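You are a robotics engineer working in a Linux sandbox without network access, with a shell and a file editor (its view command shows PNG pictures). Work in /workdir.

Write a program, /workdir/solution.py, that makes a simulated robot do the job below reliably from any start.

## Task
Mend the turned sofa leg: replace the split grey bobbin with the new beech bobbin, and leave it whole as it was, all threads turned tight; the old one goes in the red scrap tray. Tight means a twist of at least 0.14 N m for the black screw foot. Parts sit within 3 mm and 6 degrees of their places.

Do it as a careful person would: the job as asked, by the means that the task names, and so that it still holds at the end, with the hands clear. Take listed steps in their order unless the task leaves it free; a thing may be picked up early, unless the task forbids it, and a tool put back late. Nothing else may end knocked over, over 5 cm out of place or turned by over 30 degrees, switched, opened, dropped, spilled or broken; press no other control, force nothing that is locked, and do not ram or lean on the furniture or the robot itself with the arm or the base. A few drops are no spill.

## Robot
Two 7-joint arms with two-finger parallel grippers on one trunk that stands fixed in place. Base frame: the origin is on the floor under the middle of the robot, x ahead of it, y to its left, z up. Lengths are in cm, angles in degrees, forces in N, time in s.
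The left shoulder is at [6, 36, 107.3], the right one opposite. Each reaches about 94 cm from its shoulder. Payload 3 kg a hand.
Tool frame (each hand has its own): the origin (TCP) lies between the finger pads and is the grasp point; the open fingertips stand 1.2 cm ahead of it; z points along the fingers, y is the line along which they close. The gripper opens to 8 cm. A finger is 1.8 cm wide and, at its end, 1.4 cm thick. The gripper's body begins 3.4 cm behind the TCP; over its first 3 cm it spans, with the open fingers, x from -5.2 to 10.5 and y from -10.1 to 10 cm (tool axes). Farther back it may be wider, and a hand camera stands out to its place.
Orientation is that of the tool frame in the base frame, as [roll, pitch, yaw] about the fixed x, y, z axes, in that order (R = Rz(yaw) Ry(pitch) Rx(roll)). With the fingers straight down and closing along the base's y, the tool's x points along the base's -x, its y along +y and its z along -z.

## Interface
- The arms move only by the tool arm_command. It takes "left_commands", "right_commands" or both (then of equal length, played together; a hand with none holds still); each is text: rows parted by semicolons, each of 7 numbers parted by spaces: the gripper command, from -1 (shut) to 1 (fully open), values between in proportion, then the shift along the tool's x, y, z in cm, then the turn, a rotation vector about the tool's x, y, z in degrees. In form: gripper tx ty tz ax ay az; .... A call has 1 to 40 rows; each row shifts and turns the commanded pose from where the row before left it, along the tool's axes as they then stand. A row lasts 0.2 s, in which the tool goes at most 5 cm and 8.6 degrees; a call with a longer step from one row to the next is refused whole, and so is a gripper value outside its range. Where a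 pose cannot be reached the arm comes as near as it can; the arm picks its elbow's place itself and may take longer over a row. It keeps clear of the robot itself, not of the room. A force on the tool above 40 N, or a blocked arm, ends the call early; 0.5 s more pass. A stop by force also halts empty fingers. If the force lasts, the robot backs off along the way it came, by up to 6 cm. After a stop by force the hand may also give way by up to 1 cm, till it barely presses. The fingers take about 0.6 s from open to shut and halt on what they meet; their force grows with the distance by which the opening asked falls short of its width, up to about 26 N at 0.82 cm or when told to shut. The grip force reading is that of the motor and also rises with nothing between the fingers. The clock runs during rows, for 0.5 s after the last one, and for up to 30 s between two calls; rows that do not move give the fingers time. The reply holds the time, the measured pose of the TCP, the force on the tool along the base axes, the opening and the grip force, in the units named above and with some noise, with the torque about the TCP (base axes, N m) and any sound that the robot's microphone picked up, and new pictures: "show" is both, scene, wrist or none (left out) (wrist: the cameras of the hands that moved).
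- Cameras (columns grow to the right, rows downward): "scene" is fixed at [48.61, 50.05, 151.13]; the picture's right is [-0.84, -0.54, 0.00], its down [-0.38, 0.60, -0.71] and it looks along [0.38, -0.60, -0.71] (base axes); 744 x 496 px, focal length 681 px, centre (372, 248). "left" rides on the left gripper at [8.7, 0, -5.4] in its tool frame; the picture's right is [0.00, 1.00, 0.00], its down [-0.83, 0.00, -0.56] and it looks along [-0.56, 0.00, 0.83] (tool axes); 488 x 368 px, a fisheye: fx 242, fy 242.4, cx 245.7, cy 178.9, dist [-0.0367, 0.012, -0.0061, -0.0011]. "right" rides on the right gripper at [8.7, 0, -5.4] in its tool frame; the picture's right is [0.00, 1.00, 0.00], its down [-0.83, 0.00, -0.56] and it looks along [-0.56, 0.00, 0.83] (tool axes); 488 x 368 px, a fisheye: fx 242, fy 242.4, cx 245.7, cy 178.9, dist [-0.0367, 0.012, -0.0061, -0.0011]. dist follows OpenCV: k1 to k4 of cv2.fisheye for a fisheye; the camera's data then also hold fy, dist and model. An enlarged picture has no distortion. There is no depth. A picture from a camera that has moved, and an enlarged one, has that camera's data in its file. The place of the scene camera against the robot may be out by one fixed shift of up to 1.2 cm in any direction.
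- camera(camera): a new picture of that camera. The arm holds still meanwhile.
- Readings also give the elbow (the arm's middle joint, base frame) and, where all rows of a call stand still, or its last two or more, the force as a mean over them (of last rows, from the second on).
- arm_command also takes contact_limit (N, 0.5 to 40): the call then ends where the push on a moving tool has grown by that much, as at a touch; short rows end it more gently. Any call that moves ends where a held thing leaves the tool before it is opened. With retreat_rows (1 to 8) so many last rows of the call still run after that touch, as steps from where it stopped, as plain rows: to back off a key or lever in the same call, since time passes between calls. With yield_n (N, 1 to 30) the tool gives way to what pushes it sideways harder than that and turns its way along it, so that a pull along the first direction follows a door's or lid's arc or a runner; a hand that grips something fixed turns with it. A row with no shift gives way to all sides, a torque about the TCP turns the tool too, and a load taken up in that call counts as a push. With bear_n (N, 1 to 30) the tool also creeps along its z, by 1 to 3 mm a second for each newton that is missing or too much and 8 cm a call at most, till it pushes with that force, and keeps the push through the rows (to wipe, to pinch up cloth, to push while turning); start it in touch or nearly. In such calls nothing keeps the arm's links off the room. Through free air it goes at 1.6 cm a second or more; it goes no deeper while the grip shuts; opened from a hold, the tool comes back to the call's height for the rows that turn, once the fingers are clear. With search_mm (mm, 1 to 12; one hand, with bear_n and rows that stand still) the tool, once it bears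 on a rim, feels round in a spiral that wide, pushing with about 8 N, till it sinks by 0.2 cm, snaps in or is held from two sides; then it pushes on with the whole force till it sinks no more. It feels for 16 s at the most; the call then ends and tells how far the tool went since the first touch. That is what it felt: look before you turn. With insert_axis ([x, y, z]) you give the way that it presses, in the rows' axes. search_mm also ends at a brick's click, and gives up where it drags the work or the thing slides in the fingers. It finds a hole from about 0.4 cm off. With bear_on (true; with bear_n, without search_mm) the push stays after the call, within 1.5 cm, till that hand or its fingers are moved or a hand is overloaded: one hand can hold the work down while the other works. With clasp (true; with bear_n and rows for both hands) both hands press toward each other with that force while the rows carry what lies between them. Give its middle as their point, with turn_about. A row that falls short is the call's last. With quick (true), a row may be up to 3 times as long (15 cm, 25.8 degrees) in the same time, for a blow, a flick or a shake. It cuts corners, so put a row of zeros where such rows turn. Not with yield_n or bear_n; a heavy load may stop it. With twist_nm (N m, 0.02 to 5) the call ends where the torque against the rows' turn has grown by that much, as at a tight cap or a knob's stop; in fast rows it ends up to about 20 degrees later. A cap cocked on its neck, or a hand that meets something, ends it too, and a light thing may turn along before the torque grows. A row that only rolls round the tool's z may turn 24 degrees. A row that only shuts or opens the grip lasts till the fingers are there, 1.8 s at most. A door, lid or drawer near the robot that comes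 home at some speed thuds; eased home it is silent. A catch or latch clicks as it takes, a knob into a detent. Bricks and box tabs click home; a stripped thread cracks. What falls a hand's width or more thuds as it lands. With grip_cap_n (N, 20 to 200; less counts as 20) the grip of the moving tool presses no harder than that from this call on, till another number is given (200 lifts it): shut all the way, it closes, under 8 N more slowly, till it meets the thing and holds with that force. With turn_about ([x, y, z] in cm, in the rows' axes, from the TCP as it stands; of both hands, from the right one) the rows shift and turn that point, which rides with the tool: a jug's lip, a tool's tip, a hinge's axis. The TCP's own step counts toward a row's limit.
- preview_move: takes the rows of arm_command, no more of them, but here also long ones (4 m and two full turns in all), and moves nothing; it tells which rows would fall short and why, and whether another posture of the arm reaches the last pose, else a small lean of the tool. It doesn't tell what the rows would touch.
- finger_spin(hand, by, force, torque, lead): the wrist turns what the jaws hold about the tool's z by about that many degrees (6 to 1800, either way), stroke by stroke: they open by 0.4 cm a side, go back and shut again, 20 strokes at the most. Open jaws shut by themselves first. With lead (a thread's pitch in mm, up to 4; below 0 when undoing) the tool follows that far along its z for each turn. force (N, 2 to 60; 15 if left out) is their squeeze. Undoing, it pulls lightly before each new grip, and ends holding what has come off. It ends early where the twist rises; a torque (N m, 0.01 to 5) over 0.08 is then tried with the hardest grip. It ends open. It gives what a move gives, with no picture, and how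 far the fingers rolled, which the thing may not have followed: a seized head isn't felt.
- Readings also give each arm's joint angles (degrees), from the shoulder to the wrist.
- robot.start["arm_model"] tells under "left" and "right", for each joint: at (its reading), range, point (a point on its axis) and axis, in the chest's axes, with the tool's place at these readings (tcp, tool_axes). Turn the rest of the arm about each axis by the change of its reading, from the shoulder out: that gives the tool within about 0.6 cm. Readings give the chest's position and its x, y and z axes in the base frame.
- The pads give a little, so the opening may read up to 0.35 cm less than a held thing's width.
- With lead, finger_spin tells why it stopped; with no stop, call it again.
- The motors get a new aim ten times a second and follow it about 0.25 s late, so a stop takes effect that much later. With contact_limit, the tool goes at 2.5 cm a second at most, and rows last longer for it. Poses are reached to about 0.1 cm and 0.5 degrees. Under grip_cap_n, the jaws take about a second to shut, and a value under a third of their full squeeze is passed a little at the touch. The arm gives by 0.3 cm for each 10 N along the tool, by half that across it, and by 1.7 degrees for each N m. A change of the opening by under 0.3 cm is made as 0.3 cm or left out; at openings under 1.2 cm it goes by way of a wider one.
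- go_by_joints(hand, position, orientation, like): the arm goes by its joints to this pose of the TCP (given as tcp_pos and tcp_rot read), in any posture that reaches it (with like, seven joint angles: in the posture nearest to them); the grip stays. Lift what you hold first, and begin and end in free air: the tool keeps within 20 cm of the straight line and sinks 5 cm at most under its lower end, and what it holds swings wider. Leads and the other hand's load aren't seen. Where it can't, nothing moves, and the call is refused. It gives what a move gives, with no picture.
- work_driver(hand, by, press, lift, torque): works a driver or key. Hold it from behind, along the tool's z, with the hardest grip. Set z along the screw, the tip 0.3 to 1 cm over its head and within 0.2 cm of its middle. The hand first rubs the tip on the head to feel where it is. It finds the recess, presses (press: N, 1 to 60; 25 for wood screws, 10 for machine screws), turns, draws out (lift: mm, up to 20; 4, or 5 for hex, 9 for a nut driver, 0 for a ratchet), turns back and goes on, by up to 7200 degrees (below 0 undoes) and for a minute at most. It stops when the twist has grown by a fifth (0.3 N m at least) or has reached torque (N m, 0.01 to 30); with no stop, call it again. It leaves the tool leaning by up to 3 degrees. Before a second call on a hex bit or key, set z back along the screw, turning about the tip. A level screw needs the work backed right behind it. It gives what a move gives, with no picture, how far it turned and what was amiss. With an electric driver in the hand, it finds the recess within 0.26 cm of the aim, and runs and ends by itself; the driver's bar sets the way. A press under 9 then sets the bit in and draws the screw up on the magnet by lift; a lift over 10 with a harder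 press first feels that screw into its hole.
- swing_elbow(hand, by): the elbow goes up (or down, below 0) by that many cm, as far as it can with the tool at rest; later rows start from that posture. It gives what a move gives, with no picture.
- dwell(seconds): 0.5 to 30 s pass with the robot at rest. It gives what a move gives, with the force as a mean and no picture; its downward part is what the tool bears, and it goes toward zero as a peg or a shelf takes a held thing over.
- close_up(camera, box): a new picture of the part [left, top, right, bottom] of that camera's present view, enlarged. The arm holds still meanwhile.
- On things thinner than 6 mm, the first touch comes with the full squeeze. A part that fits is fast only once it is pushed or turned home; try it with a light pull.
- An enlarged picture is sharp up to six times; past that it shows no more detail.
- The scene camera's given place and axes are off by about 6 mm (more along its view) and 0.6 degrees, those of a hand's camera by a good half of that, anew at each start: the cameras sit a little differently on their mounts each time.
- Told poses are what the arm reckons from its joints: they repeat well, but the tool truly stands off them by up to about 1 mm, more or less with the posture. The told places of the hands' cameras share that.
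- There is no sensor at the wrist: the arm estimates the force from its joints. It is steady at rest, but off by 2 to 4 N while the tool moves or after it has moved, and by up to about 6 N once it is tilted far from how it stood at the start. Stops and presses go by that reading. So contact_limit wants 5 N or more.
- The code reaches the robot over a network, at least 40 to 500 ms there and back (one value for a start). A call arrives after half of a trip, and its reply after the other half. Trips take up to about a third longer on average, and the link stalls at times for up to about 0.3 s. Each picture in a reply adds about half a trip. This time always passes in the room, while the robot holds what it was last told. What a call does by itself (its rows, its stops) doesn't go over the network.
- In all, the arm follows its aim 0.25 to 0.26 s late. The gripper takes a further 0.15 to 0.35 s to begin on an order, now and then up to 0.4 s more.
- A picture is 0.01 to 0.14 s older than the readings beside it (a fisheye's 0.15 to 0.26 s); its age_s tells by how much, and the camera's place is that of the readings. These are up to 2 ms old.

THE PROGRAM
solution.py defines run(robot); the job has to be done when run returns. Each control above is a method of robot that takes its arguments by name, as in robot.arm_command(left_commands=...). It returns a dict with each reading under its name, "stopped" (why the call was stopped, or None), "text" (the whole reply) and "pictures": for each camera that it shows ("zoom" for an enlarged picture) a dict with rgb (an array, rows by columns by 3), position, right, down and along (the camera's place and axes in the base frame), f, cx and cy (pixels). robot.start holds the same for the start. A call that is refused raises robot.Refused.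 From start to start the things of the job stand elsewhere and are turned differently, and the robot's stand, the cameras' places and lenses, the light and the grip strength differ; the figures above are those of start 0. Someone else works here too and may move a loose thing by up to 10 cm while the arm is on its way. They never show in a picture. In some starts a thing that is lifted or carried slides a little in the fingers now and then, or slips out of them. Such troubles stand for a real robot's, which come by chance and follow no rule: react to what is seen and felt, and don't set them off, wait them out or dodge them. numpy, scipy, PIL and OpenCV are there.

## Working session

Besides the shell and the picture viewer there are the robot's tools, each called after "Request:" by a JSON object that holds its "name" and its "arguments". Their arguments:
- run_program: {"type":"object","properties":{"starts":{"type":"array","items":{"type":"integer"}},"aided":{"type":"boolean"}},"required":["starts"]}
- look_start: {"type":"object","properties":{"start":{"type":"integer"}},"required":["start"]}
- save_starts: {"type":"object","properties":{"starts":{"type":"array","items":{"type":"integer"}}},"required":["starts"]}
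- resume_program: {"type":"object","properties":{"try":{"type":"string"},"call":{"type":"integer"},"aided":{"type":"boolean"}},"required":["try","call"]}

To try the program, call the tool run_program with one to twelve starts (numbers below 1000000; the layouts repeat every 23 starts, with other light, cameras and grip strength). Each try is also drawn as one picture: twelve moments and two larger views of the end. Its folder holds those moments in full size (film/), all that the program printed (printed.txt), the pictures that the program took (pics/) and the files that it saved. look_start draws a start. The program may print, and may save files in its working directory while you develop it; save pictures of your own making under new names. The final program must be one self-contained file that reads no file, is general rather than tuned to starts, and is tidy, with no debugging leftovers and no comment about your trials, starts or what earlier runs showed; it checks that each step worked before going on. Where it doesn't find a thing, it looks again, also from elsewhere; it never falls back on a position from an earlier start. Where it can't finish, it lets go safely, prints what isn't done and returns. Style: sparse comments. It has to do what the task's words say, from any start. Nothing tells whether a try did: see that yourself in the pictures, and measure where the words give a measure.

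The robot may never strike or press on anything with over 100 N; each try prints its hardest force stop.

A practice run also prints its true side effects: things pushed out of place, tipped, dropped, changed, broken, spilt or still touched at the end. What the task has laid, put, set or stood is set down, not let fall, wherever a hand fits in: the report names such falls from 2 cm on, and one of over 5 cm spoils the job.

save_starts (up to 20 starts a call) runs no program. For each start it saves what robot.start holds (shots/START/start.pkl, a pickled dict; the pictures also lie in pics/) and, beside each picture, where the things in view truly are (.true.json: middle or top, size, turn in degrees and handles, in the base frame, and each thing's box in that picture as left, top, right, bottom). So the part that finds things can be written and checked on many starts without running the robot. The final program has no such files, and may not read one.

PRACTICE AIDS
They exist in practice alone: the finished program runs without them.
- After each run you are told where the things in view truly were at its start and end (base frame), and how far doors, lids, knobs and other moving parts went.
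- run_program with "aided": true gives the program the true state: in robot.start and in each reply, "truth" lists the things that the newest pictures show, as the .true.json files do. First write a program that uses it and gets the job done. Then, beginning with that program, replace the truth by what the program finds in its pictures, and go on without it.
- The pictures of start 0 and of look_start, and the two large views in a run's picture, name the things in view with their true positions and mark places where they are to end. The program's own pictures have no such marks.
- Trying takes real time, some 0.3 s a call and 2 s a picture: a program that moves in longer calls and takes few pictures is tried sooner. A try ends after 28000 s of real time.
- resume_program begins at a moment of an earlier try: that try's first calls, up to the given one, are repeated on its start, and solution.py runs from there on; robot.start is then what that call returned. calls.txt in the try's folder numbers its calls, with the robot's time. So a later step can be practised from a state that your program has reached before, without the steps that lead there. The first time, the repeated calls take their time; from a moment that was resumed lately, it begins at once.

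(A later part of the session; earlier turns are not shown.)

Request:
{"name": "run_program", "arguments": {"starts": [0,2,3,4,5,8,10,13,17,18,21,22], "aided": true}}

```text
start 0: the program ran to its end; ended at 17 s after 11 calls; force stops 0; side effects: none; picture: runs/008_start0/film.png
truly, at the start (base frame, cm): new beech bobbin middle [63.3, -0.6, 74.2], turned -139.0 degrees; dark leg collar middle [76.5, 1.5, 77.8], turned -90.0 degrees; grey leg baluster middle [76.5, 1.5, 79.6], turned -90.0 degrees; white leg bead middle [76.5, 1.5, 81.5], turned -90.0 degrees; brass leg ferrule middle [76.5, 1.5, 82.6], turned -90.0 degrees; black screw foot middle [76.5, 1.5, 84.1], turned -90.0 degrees; split grey bobbin middle [76.5, 1.5, 76.0], turned -90.0 degrees; scrap tray top [78.4, -13.1, 73.4], turned -85.0 degrees; green velvet swatch middle [64.0, 28.8, 74.4], turned -90.0 degrees; teal corduroy swatch middle [62.0, 36.4, 74.4], turned -90.0 degrees; brass post cap middle [60.0, 42.8, 73.6], turned -90.0 degrees; ribbed card rest middle [72.0, 32.6, 73.6], turned -90.0 degrees; brass post cap middle [60.0, 47.6, 73.6], turned -90.0 degrees; red canvas swatch middle [78.0, 28.8, 74.4], turned -90.0 degrees; blue twill swatch middle [78.2, 36.4, 74.4], turned -90.0 degrees
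truly, at the end (base frame, cm): new beech bobbin middle [63.3, -0.6, 74.2], turned -139.0 degrees; dark leg collar middle [76.5, 1.5, 77.8], turned -90.0 degrees; grey leg baluster middle [76.5, 1.5, 79.6], turned -90.0 degrees; white leg bead middle [76.5, 1.5, 81.5], turned -90.0 degrees; brass leg ferrule middle [76.5, 1.5, 82.6], turned -90.0 degrees; black screw foot middle [76.5, 1.5, 84.1], turned -90.0 degrees; split grey bobbin middle [76.5, 1.5, 76.0], turned -90.0 degrees; scrap tray top [78.4, -13.1, 73.4], turned -85.0 degrees; red scrap tray middle [78.4, -13.1, 74.4], turned -85.0 degrees; sofa leg leaflet middle [99.2, 1.5, 86.3], turned -90.0 degrees; red canvas swatch middle [78.0, 28.8, 74.4], turned -90.0 degrees; green velvet swatch middle [64.0, 28.8, 74.4], turned -90.0 degrees; ribbed card rest middle [72.0, 32.6, 73.6], turned -90.0 degrees; teal corduroy swatch middle [62.0, 36.4, 74.4], turned -90.0 degrees; brass post cap middle [60.0, 42.8, 73.6], turned -90.0 degrees; brass post cap middle [60.0, 47.6, 73.6], turned -90.0 degrees
go left [ 42  36 106] -> [ 41.97  35.9  105.94] err 0.12 0.22 [1.6, -33.3, -1.4, 152.7, -0.7, 60.4, 0.7] None [1.5, -1.5, -0.2]
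go right [ 56 -14 102] -> [ 56.   -13.99 102.02] err 0.02 0.22 [16.5, 3.0, 7.4, 122.8, -0.7, 54.3, -65.7] None [-1.1, -0.1, 0.5]
go right [ 58 -12 100] -> [ 58.   -11.96  99.96] err 0.06 0.41 [13.3, 3.8, 3.4, 135.8, -74.5, 1.1, -104.7] None [-1.0, 1.9, 1.7]
go right [ 60   8 100] -> [ 59.99   7.99 100.09] err 0.09 0.51 [25.0, 20.4, 13.8, 112.1, -62.9, 20.4, -103.3] None [-0.6, 1.9, 0.5]
go right [76.5  1.5 89. ] -> [76.59  1.51 89.15] err 0.18 0.19 [7.7, 50.1, 20.1, 87.1, -58.2, 8.4, -137.5] None [1.2, -0.1, -1.1]
go right [72.5 -0.5 87. ] -> [72.49 -0.49 86.88] err 0.12 0.08 [13.9, 44.9, 8.8, 96.1, -66.7, -0.3, -123.4] None [2.5, 0.8, 0.2]

start 2: the program ran to its end; ended at 15 s after 11 calls; force stops 0; side effects: none; picture: runs/008_start2/film.png
truly, at the start (base frame, cm): new beech bobbin middle [84.2, 0.9, 74.2], turned -111.0 degrees; dark leg collar middle [76.5, 1.5, 77.8], turned -90.0 degrees; grey leg baluster middle [76.5, 1.5, 79.6], turned -90.0 degrees; white leg bead middle [76.5, 1.5, 81.5], turned -90.0 degrees; brass leg ferrule middle [76.5, 1.5, 82.6], turned -90.0 degrees; black screw foot middle [76.5, 1.5, 84.1], turned -90.0 degrees; split grey bobbin middle [76.5, 1.5, 76.0], turned -90.0 degrees; scrap tray top [76.1, -12.2, 73.4], turned -77.0 degrees; red scrap tray middle [76.1, -12.2, 74.4], turned -77.0 degrees; green velvet swatch middle [64.0, 28.8, 74.4], turned -90.0 degrees; teal corduroy swatch middle [62.0, 36.4, 74.4], turned -90.0 degrees
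truly, at the end (base frame, cm): new beech bobbin middle [84.2, 0.9, 74.2], turned -111.0 degrees; dark leg collar middle [76.5, 1.5, 77.8], turned -90.0 degrees; grey leg baluster middle [76.5, 1.5, 79.6], turned -90.0 degrees; white leg bead middle [76.5, 1.5, 81.5], turned -90.0 degrees; brass leg ferrule middle [76.5, 1.5, 82.6], turned -90.0 degrees; black screw foot middle [76.5, 1.5, 84.1], turned -90.0 degrees; split grey bobbin middle [76.5, 1.5, 76.0], turned -90.0 degrees; scrap tray top [76.1, -12.2, 73.4], turned -77.0 degrees; red scrap tray middle [76.1, -12.2, 74.4], turned -77.0 degrees; sofa leg leaflet middle [99.2, 1.5, 86.3], turned -90.0 degrees; red canvas swatch middle [78.0, 28.8, 74.4], turned -90.0 degrees; green velvet swatch middle [64.0, 28.8, 74.4], turned -90.0 degrees; ribbed card rest middle [72.0, 32.6, 73.6], turned -90.0 degrees; teal corduroy swatch middle [62.0, 36.4, 74.4], turned -90.0 degrees; brass post cap middle [60.0, 42.8, 73.6], turned -90.0 degrees; brass post cap middle [60.0, 47.6, 73.6], turned -90.0 degrees
go left [ 42  36 106] -> [ 41.99  36.05 105.9 ] err 0.11 0.22 [4.5, -33.2, -4.5, 152.5, -2.6, 60.6, 2.0] None [0.0, 0.3, 1.2]
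go right [ 56 -14 102] -> [ 56.04 -14.05 101.99] err 0.06 0.33 [11.0, 2.9, 12.8, 123.0, -0.5, 54.0, -66.0] None [-0.8, -0.5, 0.4]
go right [ 58 -12 100] -> [ 57.95 -12.    99.98] err 0.05 0.23 [8.4, 3.7, 8.4, 135.9, -74.8, 1.6, -104.4] None [0.2, -0.7, 2.9]
go right [ 60   8 100] -> [ 60.11   8.01 100.02] err 0.11 0.54 [21.3, 21.2, 18.1, 111.4, -64.7, 22.3, -102.7] None [0.2, -0.6, 2.7]
go right [76.5  1.5 89. ] -> [76.46  1.7  88.95] err 0.21 0.43 [6.4, 50.8, 21.8, 86.7, -61.4, 9.0, -135.0] None [1.3, -0.4, 2.7]
go right [72.5 -0.5 87. ] -> [72.58 -0.63 87.02] err 0.15 0.28 [11.0, 45.2, 12.3, 95.6, -70.0, 1.6, -122.0] None [-0.6, -0.1, 3.7]

start 3: the program ran to its end; ended at 18 s after 11 calls; force stops 0; side effects: none; picture: runs/008_start3/film.png
truly, at the start (base frame, cm): new beech bobbin middle [83.8, 15.0, 74.2], turned -77.0 degrees; dark leg collar middle [76.5, 1.5, 77.8], turned -90.0 degrees; grey leg baluster middle [76.5, 1.5, 79.6], turned -90.0 degrees; white leg bead middle [76.5, 1.5, 81.5], turned -90.0 degrees; brass leg ferrule middle [76.5, 1.5, 82.6], turned -90.0 degrees; black screw foot middle [76.5, 1.5, 84.1], turned -90.0 degrees; split grey bobbin middle [76.5, 1.5, 76.0], turned -90.0 degrees; scrap tray top [76.2, -13.3, 73.4], turned -99.0 degrees; green velvet swatch middle [64.0, 28.8, 74.4], turned -90.0 degrees; teal corduroy swatch middle [62.0, 36.4, 74.4], turned -90.0 degrees; ribbed card rest middle [72.0, 32.6, 73.6], turned -90.0 degrees; brass post cap middle [60.0, 42.8, 73.6], turned -90.0 degrees; red canvas swatch middle [78.0, 28.8, 74.4], turned -90.0 degrees; blue twill swatch middle [78.2, 36.4, 74.4], turned -90.0 degrees; brass post cap middle [60.0, 47.6, 73.6], turned -90.0 degrees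; sample book back board middle [74.2, 45.2, 76.0], turned -90.0 degrees
truly, at the end (base frame, cm): new beech bobbin middle [83.8, 15.0, 74.2], turned -77.0 degrees; dark leg collar middle [76.5, 1.5, 77.8], turned -90.0 degrees; grey leg baluster middle [76.5, 1.5, 79.6], turned -90.0 degrees; white leg bead middle [76.5, 1.5, 81.5], turned -90.0 degrees; brass leg ferrule middle [76.5, 1.5, 82.6], turned -90.0 degrees; black screw foot middle [76.5, 1.5, 84.1], turned -90.0 degrees; split grey bobbin middle [76.5, 1.5, 76.0], turned -90.0 degrees; scrap tray top [76.2, -13.3, 73.4], turned -99.0 degrees; red scrap tray middle [76.2, -13.3, 74.4], turned -99.0 degrees; sofa leg leaflet middle [99.2, 1.5, 86.3], turned -90.0 degrees; red canvas swatch middle [78.0, 28.8, 74.4], turned -90.0 degrees; green velvet swatch middle [64.0, 28.8, 74.4], turned -90.0 degrees; ribbed card rest middle [72.0, 32.6, 73.6], turned -90.0 degrees; teal corduroy swatch middle [62.0, 36.4, 74.4], turned -90.0 degrees; brass post cap middle [60.0, 42.8, 73.6], turned -90.0 degrees; brass post cap middle [60.0, 47.6, 73.6], turned -90.0 degrees
go left [ 42  36 106] -> [ 42.08  35.96 105.99] err 0.09 0.0 [2.9, -32.9, -2.7, 152.3, -1.8, 60.6, 1.4] None [-1.3, -0.6, -0.2]
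go right [ 56 -14 102] -> [ 56.02 -14.03 102.01] err 0.04 0.24 [16.9, 3.1, 6.9, 122.6, -0.5, 54.6, -66.0] None [-0.8, 0.5, 0.6]
go right [ 58 -12 100] -> [ 58.04 -12.09 100.08] err 0.13 0.43 [13.8, 3.7, 2.7, 135.6, -76.3, 1.2, -102.5] None [2.1, -1.0, -1.0]
go right [ 60   8 100] -> [59.88  8.04 99.93] err 0.14 0.14 [25.5, 20.6, 13.4, 112.0, -63.4, 20.6, -103.0] None [2.7, -1.3, -1.3]
go right [76.5  1.5 89. ] -> [76.54  1.46 88.99] err 0.06 0.1 [7.7, 50.1, 20.0, 87.3, -58.1, 8.3, -137.6] None [2.5, -0.5, -1.6]
go right [72.5 -0.5 87. ] -> [72.56 -0.42 86.99] err 0.1 0.1 [14.0, 44.9, 8.7, 95.9, -66.4, -0.4, -123.4] None [3.7, 0.1, -1.1]

start 4: the program ran to its end; ended at 14 s after 11 calls; force stops 0; side effects: none; picture: runs/008_start4/film.png
truly, at the start (base frame, cm): new beech bobbin middle [65.0, -10.0, 74.2], turned 124.0 degrees; dark leg collar middle [76.5, 1.5, 77.8], turned -90.0 degrees; grey leg baluster middle [76.5, 1.5, 79.6], turned -90.0 degrees; white leg bead middle [76.5, 1.5, 81.5], turned -90.0 degrees; brass leg ferrule middle [76.5, 1.5, 82.6], turned -90.0 degrees; black screw foot middle [76.5, 1.5, 84.1], turned -90.0 degrees; split grey bobbin middle [76.5, 1.5, 76.0], turned -90.0 degrees; scrap tray top [81.4, -12.3, 73.4], turned -92.0 degrees; green velvet swatch middle [64.0, 28.8, 74.4], turned -90.0 degrees; teal corduroy swatch middle [62.0, 36.4, 74.4], turned -90.0 degrees
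truly, at the end (base frame, cm): new beech bobbin middle [65.0, -10.0, 74.2], turned 124.0 degrees; dark leg collar middle [76.5, 1.5, 77.8], turned -90.0 degrees; grey leg baluster middle [76.5, 1.5, 79.6], turned -90.0 degrees; white leg bead middle [76.5, 1.5, 81.5], turned -90.0 degrees; brass leg ferrule middle [76.5, 1.5, 82.6], turned -90.0 degrees; black screw foot middle [76.5, 1.5, 84.1], turned -90.0 degrees; split grey bobbin middle [76.5, 1.5, 76.0], turned -90.0 degrees; scrap tray top [81.4, -12.3, 73.4], turned -92.0 degrees; red scrap tray middle [81.4, -12.3, 74.4], turned -92.0 degrees; sofa leg leaflet middle [98.3, 0.5, 86.3], turned -90.0 degrees; red canvas swatch middle [78.0, 28.8, 74.4], turned -90.0 degrees; green velvet swatch middle [64.0, 28.8, 74.4], turned -90.0 degrees; ribbed card rest middle [72.0, 32.6, 73.6], turned -90.0 degrees; teal corduroy swatch middle [62.0, 36.4, 74.4], turned -90.0 degrees; brass post cap middle [60.0, 42.8, 73.6], turned -90.0 degrees; brass post cap middle [60.0, 47.6, 73.6], turned -90.0 degrees
go left [ 42  36 106] -> [ 41.95  35.96 106.  ] err 0.06 0.14 [7.8, -33.5, -7.4, 152.5, -4.5, 60.8, 3.5] None [2.3, -1.0, 2.5]
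go right [ 56 -14 102] -> [ 56.05 -14.   102.04] err 0.06 0.36 [19.8, 2.9, 3.9, 122.8, 0.0, 54.2, -66.6] None [-0.9, 1.3, -0.6]
go right [ 58 -12 100] -> [ 57.92 -11.99 100.04] err 0.09 0.48 [16.5, 3.4, 0.5, 136.2, -72.8, 1.7, -105.6] None [-1.8, 0.4, 1.5]
go right [ 60   8 100] -> [60.01  8.05 99.9 ] err 0.11 0.14 [27.6, 20.5, 10.9, 112.1, -62.2, 19.6, -103.8] None [1.2, -0.5, 0.5]
go right [76.5  1.5 89. ] -> [76.58  1.43 89.06] err 0.12 0.1 [8.4, 49.8, 19.0, 87.4, -56.5, 7.9, -138.4] None [-1.2, 1.8, -1.2]
go right [72.5 -0.5 87. ] -> [72.5  -0.47 87.05] err 0.06 0.28 [15.7, 44.5, 6.7, 96.4, -64.8, -1.3, -123.8] None [0.5, 0.1, 0.5]

start 5: the program ran to its end; ended at 19 s after 11 calls; force stops 0; side effects: none; picture: runs/008_start5/film.png
truly, at the start (base frame, cm): new beech bobbin middle [63.9, -3.0, 74.2], turned 173.0 degrees; dark leg collar middle [76.5, -8.5, 77.8], turned -90.0 degrees; grey leg baluster middle [76.5, -8.5, 79.6], turned -90.0 degrees; white leg bead middle [76.5, -8.5, 81.5], turned -90.0 degrees; brass leg ferrule middle [76.5, -8.5, 82.6], turned -90.0 degrees; black screw foot middle [76.5, -8.5, 84.1], turned -90.0 degrees; split grey bobbin middle [76.5, -8.5, 76.0], turned -90.0 degrees; scrap tray top [64.8, -17.2, 73.4], turned -84.0 degrees; red scrap tray middle [64.8, -17.2, 74.4], turned -84.0 degrees; green velvet swatch middle [64.0, 18.8, 74.4], turned -90.0 degrees; teal corduroy swatch middle [62.0, 26.4, 74.4], turned -90.0 degrees; ribbed card rest middle [72.0, 22.6, 73.6], turned -90.0 degrees; brass post cap middle [60.0, 32.8, 73.6], turned -90.0 degrees; blue twill swatch middle [78.2, 26.4, 74.4], turned -90.0 degrees; red canvas swatch middle [78.0, 18.8, 74.4], turned -90.0 degrees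; sample book back board middle [74.2, 35.2, 76.0], turned -90.0 degrees
truly, at the end (base frame, cm): new beech bobbin middle [63.9, -3.0, 74.2], turned 173.0 degrees; dark leg collar middle [76.5, -8.5, 77.8], turned -90.0 degrees; grey leg baluster middle [76.5, -8.5, 79.6], turned -90.0 degrees; white leg bead middle [76.5, -8.5, 81.5], turned -90.0 degrees; brass leg ferrule middle [76.5, -8.5, 82.6], turned -90.0 degrees; black screw foot middle [76.5, -8.5, 84.1], turned -90.0 degrees; split grey bobbin middle [76.5, -8.5, 76.0], turned -90.0 degrees; scrap tray top [64.8, -17.2, 73.4], turned -84.0 degrees; red scrap tray middle [64.8, -17.2, 74.4], turned -84.0 degrees; sofa leg leaflet middle [99.2, -8.5, 86.3], turned -90.0 degrees; red canvas swatch middle [78.0, 18.8, 74.4], turned -90.0 degrees; green velvet swatch middle [64.0, 18.8, 74.4], turned -90.0 degrees; ribbed card rest middle [72.0, 22.6, 73.6], turned -90.0 degrees; brass post cap middle [60.0, 37.6, 73.6], turned -90.0 degrees; brass post cap middle [60.0, 32.8, 73.6], turned -90.0 degrees; teal corduroy swatch middle [62.0, 26.4, 74.4], turned -90.0 degrees
go left [ 42  36 106] -> [ 41.93  36.   105.96] err 0.08 0.22 [1.7, -33.4, -1.7, 152.7, -0.9, 60.5, 0.8] None [0.6, 0.7, -0.8]
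go right [ 56 -14 102] -> [ 56.02 -13.95 102.  ] err 0.05 0.25 [13.5, 3.0, 10.4, 122.7, -1.0, 54.3, -65.6] None [-0.9, -0.1, -0.3]
go right [ 58 -12 100] -> [ 57.95 -12.03 100.03] err 0.07 0.14 [10.6, 3.6, 6.2, 136.1, -73.5, 1.5, -105.3] None [-1.1, -0.2, -0.4]
go right [ 60   8 100] -> [ 60.06   7.96 100.09] err 0.12 0.43 [23.0, 20.8, 16.0, 111.7, -63.7, 21.3, -103.1] None [-1.6, 0.2, -0.9]
go right [76.5 -8.5 89. ] -> [76.56 -8.13 89.05] err 0.38 0.22 [-3.9, 45.8, 22.4, 96.9, -61.7, 2.5, -140.5] None [-1.9, -0.6, -2.4]
go right [ 72.5 -10.5  87. ] -> [ 72.61 -10.72  86.95] err 0.25 0.2 [6.5, 40.7, 5.5, 104.0, -70.4, -8.8, -125.5] None [-1.4, 3.1, -0.2]

start 8: the program ran to its end; ended at 14 s after 11 calls; force stops 0; side effects: none; picture: runs/008_start8/film.png
truly, at the start (base frame, cm): new beech bobbin middle [82.5, 11.5, 74.2], turned -134.0 degrees; dark leg collar middle [76.5, -3.5, 77.8], turned -90.0 degrees; grey leg baluster middle [76.5, -3.5, 79.6], turned -90.0 degrees; white leg bead middle [76.5, -3.5, 81.5], turned -90.0 degrees; brass leg ferrule middle [76.5, -3.5, 82.6], turned -90.0 degrees; black screw foot middle [76.5, -3.5, 84.1], turned -90.0 degrees; split grey bobbin middle [76.5, -3.5, 76.0], turned -90.0 degrees; scrap tray top [75.4, -15.1, 73.4], turned -83.0 degrees; green velvet swatch middle [64.0, 23.8, 74.4], turned -90.0 degrees; teal corduroy swatch middle [62.0, 31.4, 74.4], turned -90.0 degrees; brass post cap middle [60.0, 37.8, 73.6], turned -90.0 degrees; brass post cap middle [60.0, 42.6, 73.6], turned -90.0 degrees; ribbed card rest middle [72.0, 27.6, 73.6], turned -90.0 degrees; red canvas swatch middle [78.0, 23.8, 74.4], turned -90.0 degrees; pink linen swatch middle [63.3, 49.0, 74.4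], turned -90.0 degrees; blue twill swatch middle [78.2, 31.4, 74.4], turned -90.0 degrees
truly, at the end (base frame, cm): new beech bobbin middle [82.5, 11.5, 74.2], turned -134.0 degrees; dark leg collar middle [76.5, -3.5, 77.8], turned -90.0 degrees; grey leg baluster middle [76.5, -3.5, 79.6], turned -90.0 degrees; white leg bead middle [76.5, -3.5, 81.5], turned -90.0 degrees; brass leg ferrule middle [76.5, -3.5, 82.6], turned -90.0 degrees; black screw foot middle [76.5, -3.5, 84.1], turned -90.0 degrees; split grey bobbin middle [76.5, -3.5, 76.0], turned -90.0 degrees; scrap tray top [75.4, -15.1, 73.4], turned -83.0 degrees; red scrap tray middle [75.4, -15.1, 74.4], turned -83.0 degrees; sofa leg leaflet middle [98.3, -5.1, 86.3], turned -90.0 degrees; red canvas swatch middle [78.0, 23.8, 74.4], turned -90.0 degrees; green velvet swatch middle [64.0, 23.8, 74.4], turned -90.0 degrees; ribbed card rest middle [72.0, 27.6, 73.6], turned -90.0 degrees; brass post cap middle [60.0, 37.8, 73.6], turned -90.0 degrees; teal corduroy swatch middle [62.0, 31.4, 74.4], turned -90.0 degrees; brass post cap middle [60.0, 42.6, 73.6], turned -90.0 degrees
go left [ 42  36 106] -> [ 41.94  35.97 106.03] err 0.07 0.24 [2.4, -33.3, -2.3, 152.4, -1.2, 60.8, 0.9] None [-0.4, -1.1, -0.1]
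go right [ 56 -14 102] -> [ 55.98 -14.02 102.02] err 0.03 0.41 [16.8, 3.0, 7.0, 122.6, -0.6, 54.7, -66.1] None [0.3, 0.7, 2.1]
go right [ 58 -12 100] -> [ 58.06 -11.97 100.02] err 0.07 0.61 [13.8, 3.9, 2.8, 135.3, -77.7, 1.4, -101.2] None [2.3, -0.7, 2.0]
go right [ 60   8 100] -> [60.    7.98 99.95] err 0.05 0.55 [25.0, 20.6, 13.8, 112.0, -62.5, 20.6, -103.9] None [3.4, -1.0, 0.6]
go right [76.5 -3.5 89. ] -> [76.61 -3.6  89.06] err 0.16 0.3 [2.5, 47.3, 20.2, 92.9, -59.4, 4.6, -139.1] None [1.9, 0.1, 1.1]
go right [72.5 -5.5 87. ] -> [72.43 -5.31 87.02] err 0.2 0.25 [11.3, 42.2, 6.3, 100.7, -67.7, -4.8, -124.1] None [3.2, -0.2, 0.9]

start 10: the program ran to its end; ended at 15 s after 11 calls; force stops 0; side effects: none; picture: runs/008_start10/film.png
truly, at the start (base frame, cm): new beech bobbin middle [81.3, 15.1, 74.2], turned 48.0 degrees; dark leg collar middle [76.5, 1.5, 77.8], turned -90.0 degrees; grey leg baluster middle [76.5, 1.5, 79.6], turned -90.0 degrees; white leg bead middle [76.5, 1.5, 81.5], turned -90.0 degrees; brass leg ferrule middle [76.5, 1.5, 82.6], turned -90.0 degrees; black screw foot middle [76.5, 1.5, 84.1], turned -90.0 degrees; split grey bobbin middle [76.5, 1.5, 76.0], turned -90.0 degrees; scrap tray top [72.4, -11.8, 73.4], turned -62.0 degrees; teal corduroy swatch middle [62.0, 36.4, 74.4], turned -90.0 degrees; green velvet swatch middle [64.0, 28.8, 74.4], turned -90.0 degrees; red scrap tray middle [72.4, -11.8, 74.4], turned -62.0 degrees; brass post cap middle [60.0, 42.8, 73.6], turned -90.0 degrees; ribbed card rest middle [72.0, 32.6, 73.6], turned -90.0 degrees; brass post cap middle [60.0, 47.6, 73.6], turned -90.0 degrees; blue twill swatch middle [78.2, 36.4, 74.4], turned -90.0 degrees; red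 canvas swatch middle [78.0, 28.8, 74.4], turned -90.0 degrees
truly, at the end (base frame, cm): new beech bobbin middle [81.3, 15.1, 74.2], turned 48.0 degrees; dark leg collar middle [76.5, 1.5, 77.8], turned -90.0 degrees; grey leg baluster middle [76.5, 1.5, 79.6], turned -90.0 degrees; white leg bead middle [76.5, 1.5, 81.5], turned -90.0 degrees; brass leg ferrule middle [76.5, 1.5, 82.6], turned -90.0 degrees; black screw foot middle [76.5, 1.5, 84.1], turned -90.0 degrees; split grey bobbin middle [76.5, 1.5, 76.0], turned -90.0 degrees; scrap tray top [72.4, -11.8, 73.4], turned -62.0 degrees; red scrap tray middle [72.4, -11.8, 74.4], turned -62.0 degrees; sofa leg leaflet middle [99.2, 1.5, 86.3], turned -90.0 degrees; red canvas swatch middle [78.0, 28.8, 74.4], turned -90.0 degrees; green velvet swatch middle [64.0, 28.8, 74.4], turned -90.0 degrees; ribbed card rest middle [72.0, 32.6, 73.6], turned -90.0 degrees; teal corduroy swatch middle [62.0, 36.4, 74.4], turned -90.0 degrees; brass post cap middle [60.0, 42.8, 73.6], turned -90.0 degrees; brass post cap middle [60.0, 47.6, 73.6], turned -90.0 degrees
go left [ 42  36 106] -> [ 41.96  36.05 105.88] err 0.14 0.2 [1.4, -33.3, -1.5, 152.7, -0.9, 60.4, 0.7] None [-0.5, 0.0, 1.0]
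go right [ 56 -14 102] -> [ 56.04 -13.94 102.  ] err 0.07 0.36 [12.1, 3.0, 11.9, 122.7, -1.0, 54.4, -65.8] None [2.2, -0.2, 0.7]
go right [ 58 -12 100] -> [ 58.   -12.05 100.01] err 0.05 0.43 [9.2, 3.7, 7.4, 135.9, -74.7, 1.3, -104.0] None [2.0, 2.3, 0.8]
go right [ 60   8 100] -> [60.    8.03 99.98] err 0.04 0.47 [22.1, 21.0, 17.2, 111.6, -65.1, 22.1, -102.1] None [2.0, -0.2, 0.1]
go right [76.5  1.5 89. ] -> [76.53  1.48 88.94] err 0.07 0.29 [6.1, 50.8, 22.0, 86.8, -60.8, 9.1, -136.3] None [3.3, 0.8, 0.3]
go right [72.5 -0.5 87. ] -> [72.48 -0.4  87.06] err 0.12 0.21 [11.4, 45.2, 11.9, 95.6, -69.3, 1.3, -122.3] None [3.3, 2.2, 0.3]

start 13: the program ran to its end; ended at 13 s after 11 calls; force stops 0; side effects: none; picture: runs/008_start13/film.png
truly, at the start (base frame, cm): new beech bobbin middle [59.1, 0.6, 74.2], turned -14.0 degrees; dark leg collar middle [76.5, 1.5, 77.8], turned -90.0 degrees; grey leg baluster middle [76.5, 1.5, 79.6], turned -90.0 degrees; white leg bead middle [76.5, 1.5, 81.5], turned -90.0 degrees; brass leg ferrule middle [76.5, 1.5, 82.6], turned -90.0 degrees; black screw foot middle [76.5, 1.5, 84.1], turned -90.0 degrees; split grey bobbin middle [76.5, 1.5, 76.0], turned -90.0 degrees; scrap tray top [73.6, -12.3, 73.4], turned -90.0 degrees; green velvet swatch middle [64.0, 28.8, 74.4], turned -90.0 degrees; teal corduroy swatch middle [62.0, 36.4, 74.4], turned -90.0 degrees; ribbed card rest middle [72.0, 32.6, 73.6], turned -90.0 degrees; brass post cap middle [60.0, 42.8, 73.6], turned -90.0 degrees; red canvas swatch middle [78.0, 28.8, 74.4], turned -90.0 degrees; brass post cap middle [60.0, 47.6, 73.6], turned -90.0 degrees; blue twill swatch middle [78.2, 36.4, 74.4], turned -90.0 degrees; sample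 book back board middle [74.2, 45.2, 76.0], turned -90.0 degrees
truly, at the end (base frame, cm): new beech bobbin middle [59.1, 0.6, 74.2], turned -14.0 degrees; dark leg collar middle [76.5, 1.5, 77.8], turned -90.0 degrees; grey leg baluster middle [76.5, 1.5, 79.6], turned -90.0 degrees; white leg bead middle [76.5, 1.5, 81.5], turned -90.0 degrees; brass leg ferrule middle [76.5, 1.5, 82.6], turned -90.0 degrees; black screw foot middle [76.5, 1.5, 84.1], turned -90.0 degrees; split grey bobbin middle [76.5, 1.5, 76.0], turned -90.0 degrees; scrap tray top [73.6, -12.3, 73.4], turned -90.0 degrees; red scrap tray middle [73.6, -12.3, 74.4], turned -90.0 degrees; sofa leg leaflet middle [99.2, 1.5, 86.3], turned -90.0 degrees; red canvas swatch middle [78.0, 28.8, 74.4], turned -90.0 degrees; green velvet swatch middle [64.0, 28.8, 74.4], turned -90.0 degrees; ribbed card rest middle [72.0, 32.6, 73.6], turned -90.0 degrees; teal corduroy swatch middle [62.0, 36.4, 74.4], turned -90.0 degrees; brass post cap middle [60.0, 42.8, 73.6], turned -90.0 degrees; brass post cap middle [60.0, 47.6, 73.6], turned -90.0 degrees
go left [ 42  36 106] -> [ 42.02  36.02 105.94] err 0.07 0.22 [2.8, -33.2, -2.7, 152.6, -1.6, 60.5, 1.2] None [-0.5, -0.5, -0.5]
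go right [ 56 -14 102] -> [ 55.99 -14.04 101.95] err 0.06 0.17 [12.3, 3.0, 11.6, 122.8, -0.8, 54.3, -65.6] None [-0.4, -0.2, -1.1]
go right [ 58 -12 100] -> [ 58.07 -11.91 100.12] err 0.17 0.36 [9.4, 3.7, 7.4, 135.8, -73.7, 1.4, -105.5] None [-1.4, -0.6, 0.2]
go right [ 60   8 100] -> [60.    7.94 99.99] err 0.06 0.5 [22.3, 20.9, 16.8, 111.8, -65.1, 21.5, -101.8] None [-0.8, -0.6, 0.3]
go right [76.5  1.5 89. ] -> [76.59  1.62 89.06] err 0.16 0.59 [6.3, 50.8, 21.9, 86.6, -60.6, 9.1, -136.7] None [-1.4, -0.2, 0.1]
go right [72.5 -0.5 87. ] -> [72.47 -0.54 87.01] err 0.05 0.27 [11.6, 45.1, 11.5, 95.8, -69.2, 1.0, -122.0] None [-1.1, -0.4, -0.5]

start 17: the program ran to its end; ended at 14 s after 11 calls; force stops 0; side effects: none; picture: runs/008_start17/film.png
truly, at the start (base frame, cm): new beech bobbin middle [71.3, -12.4, 74.2], turned 110.0 degrees; dark leg collar middle [76.5, 1.5, 77.8], turned -90.0 degrees; grey leg baluster middle [76.5, 1.5, 79.6], turned -90.0 degrees; white leg bead middle [76.5, 1.5, 81.5], turned -90.0 degrees; brass leg ferrule middle [76.5, 1.5, 82.6], turned -90.0 degrees; black screw foot middle [76.5, 1.5, 84.1], turned -90.0 degrees; split grey bobbin middle [76.5, 1.5, 76.0], turned -90.0 degrees; scrap tray top [81.5, -12.5, 73.4], turned -90.0 degrees; green velvet swatch middle [64.0, 28.8, 74.4], turned -90.0 degrees; teal corduroy swatch middle [62.0, 36.4, 74.4], turned -90.0 degrees; ribbed card rest middle [72.0, 32.6, 73.6], turned -90.0 degrees; red canvas swatch middle [78.0, 28.8, 74.4], turned -90.0 degrees; brass post cap middle [60.0, 42.8, 73.6], turned -90.0 degrees; blue twill swatch middle [78.2, 36.4, 74.4], turned -90.0 degrees; brass post cap middle [60.0, 47.6, 73.6], turned -90.0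 degrees
truly, at the end (base frame, cm): new beech bobbin middle [71.3, -12.4, 74.2], turned 110.0 degrees; dark leg collar middle [76.5, 1.5, 77.8], turned -90.0 degrees; grey leg baluster middle [76.5, 1.5, 79.6], turned -90.0 degrees; white leg bead middle [76.5, 1.5, 81.5], turned -90.0 degrees; brass leg ferrule middle [76.5, 1.5, 82.6], turned -90.0 degrees; black screw foot middle [76.5, 1.5, 84.1], turned -90.0 degrees; split grey bobbin middle [76.5, 1.5, 76.0], turned -90.0 degrees; scrap tray top [81.5, -12.5, 73.4], turned -90.0 degrees; red scrap tray middle [81.5, -12.5, 74.4], turned -90.0 degrees; sofa leg leaflet middle [98.6, 0.6, 86.3], turned -88.0 degrees; red canvas swatch middle [78.0, 28.8, 74.4], turned -90.0 degrees; green velvet swatch middle [64.0, 28.8, 74.4], turned -90.0 degrees; ribbed card rest middle [72.0, 32.6, 73.6], turned -90.0 degrees; teal corduroy swatch middle [62.0, 36.4, 74.4], turned -90.0 degrees; brass post cap middle [60.0, 42.8, 73.6], turned -90.0 degrees; brass post cap middle [60.0, 47.6, 73.6], turned -90.0 degrees
go left [ 42  36 106] -> [ 41.96  36.03 106.  ] err 0.05 0.17 [5.8, -33.4, -5.6, 152.5, -3.3, 60.7, 2.7] None [-1.2, 2.3, 0.2]
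go right [ 56 -14 102] -> [ 55.97 -13.98 101.97] err 0.05 0.33 [15.0, 3.0, 8.9, 122.8, -0.7, 54.4, -66.0] None [-0.3, -1.3, 1.1]
go right [ 58 -12 100] -> [ 58.11 -12.05 100.09] err 0.15 0.25 [11.9, 3.6, 4.9, 136.0, -73.2, 1.6, -105.4] None [1.6, -0.3, 0.4]
go right [ 60   8 100] -> [ 59.96   8.   100.03] err 0.05 0.28 [24.3, 20.6, 14.7, 111.9, -64.5, 21.0, -102.3] None [1.4, 0.4, -0.4]
go right [76.5  1.5 89. ] -> [76.5   1.55 88.9 ] err 0.11 0.32 [6.9, 50.5, 21.1, 87.0, -59.0, 8.7, -137.2] None [2.4, -0.4, -0.4]
go right [72.5 -0.5 87. ] -> [72.59 -0.57 87.02] err 0.12 0.14 [12.8, 45.0, 9.9, 95.8, -67.7, 0.0, -123.0] None [2.6, 0.6, 0.0]

start 18: the program ran to its end; ended at 18 s after 11 calls; force stops 0; side effects: none; picture: runs/008_start18/film.png
truly, at the start (base frame, cm): new beech bobbin middle [75.9, 9.3, 74.2], turned 8.0 degrees; dark leg collar middle [76.5, -3.5, 77.8], turned -90.0 degrees; grey leg baluster middle [76.5, -3.5, 79.6], turned -90.0 degrees; white leg bead middle [76.5, -3.5, 81.5], turned -90.0 degrees; brass leg ferrule middle [76.5, -3.5, 82.6], turned -90.0 degrees; black screw foot middle [76.5, -3.5, 84.1], turned -90.0 degrees; split grey bobbin middle [76.5, -3.5, 76.0], turned -90.0 degrees; scrap tray top [71.9, -15.7, 73.4], turned -100.0 degrees; red scrap tray middle [71.9, -15.7, 74.4], turned -100.0 degrees; green velvet swatch middle [64.0, 23.8, 74.4], turned -90.0 degrees; teal corduroy swatch middle [62.0, 31.4, 74.4], turned -90.0 degrees; brass post cap middle [60.0, 37.8, 73.6], turned -90.0 degrees; ribbed card rest middle [72.0, 27.6, 73.6], turned -90.0 degrees; brass post cap middle [60.0, 42.6, 73.6], turned -90.0 degrees; red canvas swatch middle [78.0, 23.8, 74.4], turned -90.0 degrees
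truly, at the end (base frame, cm): new beech bobbin middle [75.9, 9.3, 74.2], turned 8.0 degrees; dark leg collar middle [76.5, -3.5, 77.8], turned -90.0 degrees; grey leg baluster middle [76.5, -3.5, 79.6], turned -90.0 degrees; white leg bead middle [76.5, -3.5, 81.5], turned -90.0 degrees; brass leg ferrule middle [76.5, -3.5, 82.6], turned -90.0 degrees; black screw foot middle [76.5, -3.5, 84.1], turned -90.0 degrees; split grey bobbin middle [76.5, -3.5, 76.0], turned -90.0 degrees; scrap tray top [71.9, -15.7, 73.4], turned -100.0 degrees; red scrap tray middle [71.9, -15.7, 74.4], turned -100.0 degrees; sofa leg leaflet middle [99.2, -3.5, 86.3], turned -90.0 degrees; red canvas swatch middle [78.0, 23.8, 74.4], turned -90.0 degrees; green velvet swatch middle [64.0, 23.8, 74.4], turned -90.0 degrees; ribbed card rest middle [72.0, 27.6, 73.6], turned -90.0 degrees; brass post cap middle [60.0, 37.8, 73.6], turned -90.0 degrees; brass post cap middle [60.0, 42.6, 73.6], turned -90.0 degrees; teal corduroy swatch middle [62.0, 31.4, 74.4], turned -90.0 degrees
go left [ 42  36 106] -> [ 41.96  35.98 106.04] err 0.06 0.1 [5.8, -33.5, -5.3, 152.5, -3.7, 60.6, 2.7] None [0.8, 1.1, -0.5]
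go right [ 56 -14 102] -> [ 55.96 -14.04 101.93] err 0.09 0.41 [14.6, 3.0, 9.3, 122.7, -0.9, 54.5, -65.8] None [-0.1, -1.5, 0.1]
go right [ 58 -12 100] -> [ 58.03 -11.92 100.03] err 0.09 0.3 [11.6, 3.8, 5.2, 135.7, -74.7, 1.3, -104.0] None [0.3, 0.6, 1.4]
go right [ 60   8 100] -> [ 60.07   7.96 100.  ] err 0.08 0.59 [23.7, 20.8, 15.2, 111.7, -64.3, 21.2, -102.2] None [1.8, 1.1, 0.9]
go right [76.5 -3.5 89. ] -> [76.55 -3.31 89.08] err 0.21 0.14 [2.0, 47.6, 21.0, 92.5, -60.4, 5.2, -138.3] None [1.2, 0.3, 2.5]
go right [72.5 -5.5 87. ] -> [72.57 -5.65 86.96] err 0.17 0.14 [10.2, 42.5, 7.0, 100.3, -69.6, -4.8, -123.2] None [1.0, 0.8, 2.2]

start 21: the program ran to its end; ended at 16 s after 11 calls; force stops 0; side effects: none; picture: runs/008_start21/film.png
truly, at the start (base frame, cm): new beech bobbin middle [84.7, -7.5, 74.2], turned 54.0 degrees; dark leg collar middle [76.5, -8.5, 77.8], turned -90.0 degrees; grey leg baluster middle [76.5, -8.5, 79.6], turned -90.0 degrees; white leg bead middle [76.5, -8.5, 81.5], turned -90.0 degrees; brass leg ferrule middle [76.5, -8.5, 82.6], turned -90.0 degrees; black screw foot middle [76.5, -8.5, 84.1], turned -90.0 degrees; split grey bobbin middle [76.5, -8.5, 76.0], turned -90.0 degrees; scrap tray top [80.3, -20.7, 73.4], turned -66.0 degrees; green velvet swatch middle [64.0, 18.8, 74.4], turned -90.0 degrees; red canvas swatch middle [78.0, 18.8, 74.4], turned -90.0 degrees; ribbed card rest middle [72.0, 22.6, 73.6], turned -90.0 degrees; teal corduroy swatch middle [62.0, 26.4, 74.4], turned -90.0 degrees; blue twill swatch middle [78.2, 26.4, 74.4], turned -90.0 degrees; brass post cap middle [60.0, 32.8, 73.6], turned -90.0 degrees; sample book back board middle [74.2, 35.2, 76.0], turned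 -90.0 degrees; brass post cap middle [60.0, 37.6, 73.6], turned -90.0 degrees
truly, at the end (base frame, cm): new beech bobbin middle [84.7, -7.5, 74.2], turned 54.0 degrees; dark leg collar middle [76.5, -8.5, 77.8], turned -90.0 degrees; grey leg baluster middle [76.5, -8.5, 79.6], turned -90.0 degrees; white leg bead middle [76.5, -8.5, 81.5], turned -90.0 degrees; brass leg ferrule middle [76.5, -8.5, 82.6], turned -90.0 degrees; black screw foot middle [76.5, -8.5, 84.1], turned -90.0 degrees; split grey bobbin middle [76.5, -8.5, 76.0], turned -90.0 degrees; scrap tray top [80.3, -20.7, 73.4], turned -66.0 degrees; red scrap tray middle [80.3, -20.7, 74.4], turned -66.0 degrees; sofa leg leaflet middle [99.2, -8.5, 86.3], turned -90.0 degrees; red canvas swatch middle [78.0, 18.8, 74.4], turned -90.0 degrees; green velvet swatch middle [64.0, 18.8, 74.4], turned -90.0 degrees; ribbed card rest middle [72.0, 22.6, 73.6], turned -90.0 degrees; brass post cap middle [60.0, 37.6, 73.6], turned -90.0 degrees; brass post cap middle [60.0, 32.8, 73.6], turned -90.0 degrees; teal corduroy swatch middle [62.0, 26.4, 74.4], turned -90.0 degrees
go left [ 42  36 106] -> [ 41.96  35.99 106.02] err 0.05 0.14 [6.9, -33.4, -6.5, 152.4, -4.0, 60.8, 3.4] None [0.0, -1.5, -1.1]
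go right [ 56 -14 102] -> [ 56.02 -13.95 102.02] err 0.06 0.14 [15.3, 3.0, 8.6, 122.8, -0.6, 54.3, -65.7] None [2.5, 0.4, 2.1]
go right [ 58 -12 100] -> [ 57.97 -12.07 100.  ] err 0.08 0.32 [12.3, 3.6, 4.3, 135.9, -75.2, 1.2, -104.0] None [1.1, -1.5, 2.2]
go right [ 60   8 100] -> [60.06  8.11 99.97] err 0.13 0.34 [24.3, 20.8, 14.7, 111.7, -63.2, 20.9, -103.4] None [1.6, 0.2, 0.6]
go right [76.5 -8.5 89. ] -> [76.5  -8.61 89.06] err 0.13 0.25 [-3.9, 45.2, 21.8, 97.7, -60.5, 1.9, -141.4] None [0.4, 0.4, -0.1]
go right [ 72.5 -10.5  87. ] -> [ 72.58 -10.51  86.95] err 0.09 0.36 [6.2, 40.6, 6.3, 104.5, -68.1, -8.4, -128.2] None [1.4, -0.7, -0.5]

start 22: the program ran to its end; ended at 14 s after 11 calls; force stops 0; side effects: none; picture: runs/008_start22/film.png
truly, at the start (base frame, cm): new beech bobbin middle [83.2, 7.5, 74.2], turned -171.0 degrees; dark leg collar middle [76.5, -3.5, 77.8], turned -90.0 degrees; grey leg baluster middle [76.5, -3.5, 79.6], turned -90.0 degrees; white leg bead middle [76.5, -3.5, 81.5], turned -90.0 degrees; brass leg ferrule middle [76.5, -3.5, 82.6], turned -90.0 degrees; black screw foot middle [76.5, -3.5, 84.1], turned -90.0 degrees; split grey bobbin middle [76.5, -3.5, 76.0], turned -90.0 degrees; scrap tray top [66.7, 9.9, 73.4], turned -74.0 degrees; green velvet swatch middle [64.0, 23.8, 74.4], turned -90.0 degrees; teal corduroy swatch middle [62.0, 31.4, 74.4], turned -90.0 degrees; ribbed card rest middle [72.0, 27.6, 73.6], turned -90.0 degrees; red canvas swatch middle [78.0, 23.8, 74.4], turned -90.0 degrees; red scrap tray middle [66.7, 9.9, 74.4], turned -74.0 degrees; blue twill swatch middle [78.2, 31.4, 74.4], turned -90.0 degrees; brass post cap middle [60.0, 37.8, 73.6], turned -90.0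 degrees; sample book back board middle [74.2, 40.2, 76.0], turned -90.0 degrees
truly, at the end (base frame, cm): new beech bobbin middle [83.2, 7.5, 74.2], turned -171.0 degrees; dark leg collar middle [76.5, -3.5, 77.8], turned -90.0 degrees; grey leg baluster middle [76.5, -3.5, 79.6], turned -90.0 degrees; white leg bead middle [76.5, -3.5, 81.5], turned -90.0 degrees; brass leg ferrule middle [76.5, -3.5, 82.6], turned -90.0 degrees; black screw foot middle [76.5, -3.5, 84.1], turned -90.0 degrees; split grey bobbin middle [76.5, -3.5, 76.0], turned -90.0 degrees; scrap tray top [66.7, 9.9, 73.4], turned -74.0 degrees; red scrap tray middle [66.7, 9.9, 74.4], turned -74.0 degrees; sofa leg leaflet middle [99.3, -4.7, 86.3], turned -90.0 degrees; red canvas swatch middle [78.0, 23.8, 74.4], turned -90.0 degrees; green velvet swatch middle [64.0, 23.8, 74.4], turned -90.0 degrees; ribbed card rest middle [72.0, 27.6, 73.6], turned -90.0 degrees; brass post cap middle [60.0, 37.8, 73.6], turned -90.0 degrees; brass post cap middle [60.0, 42.6, 73.6], turned -90.0 degrees; teal corduroy swatch middle [62.0, 31.4, 74.4], turned -90.0 degrees
go left [ 42  36 106] -> [ 42.03  35.95 106.13] err 0.14 0.1 [1.4, -33.1, -1.3, 152.2, -0.8, 60.9, 0.8] None [1.7, 0.0, -2.2]
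go right [ 56 -14 102] -> [ 55.95 -14.01 102.  ] err 0.05 0.49 [14.9, 3.0, 9.0, 122.6, -0.7, 54.8, -66.0] None [-0.2, -0.5, -0.5]
go right [ 58 -12 100] -> [ 58.05 -12.04  99.99] err 0.06 0.72 [11.9, 3.9, 4.6, 135.3, -78.1, 1.4, -100.6] None [0.5, -1.9, -0.4]
go right [ 60   8 100] -> [59.9   8.02 99.95] err 0.11 0.25 [24.0, 20.7, 15.1, 111.9, -64.4, 21.2, -102.6] None [0.3, -1.0, -1.2]
go right [76.5 -3.5 89. ] -> [76.57 -3.43 88.99] err 0.1 0.48 [1.3, 47.8, 22.0, 92.7, -59.4, 5.7, -140.0] None [-0.7, -0.3, -1.0]
go right [72.5 -5.5 87. ] -> [72.57 -5.45 86.98] err 0.09 0.4 [11.2, 42.4, 6.2, 100.3, -69.0, -4.9, -122.8] None [0.3, -0.8, -0.4]
```

```bash
cd /workdir; ls runs
```

```text
003_start1
004_start1
005_start1
006_start1
007_start1
008_start0
008_start10
008_start13
008_start17
008_start18
008_start2
008_start21
008_start22
008_start3
008_start4
008_start5
008_start8
```

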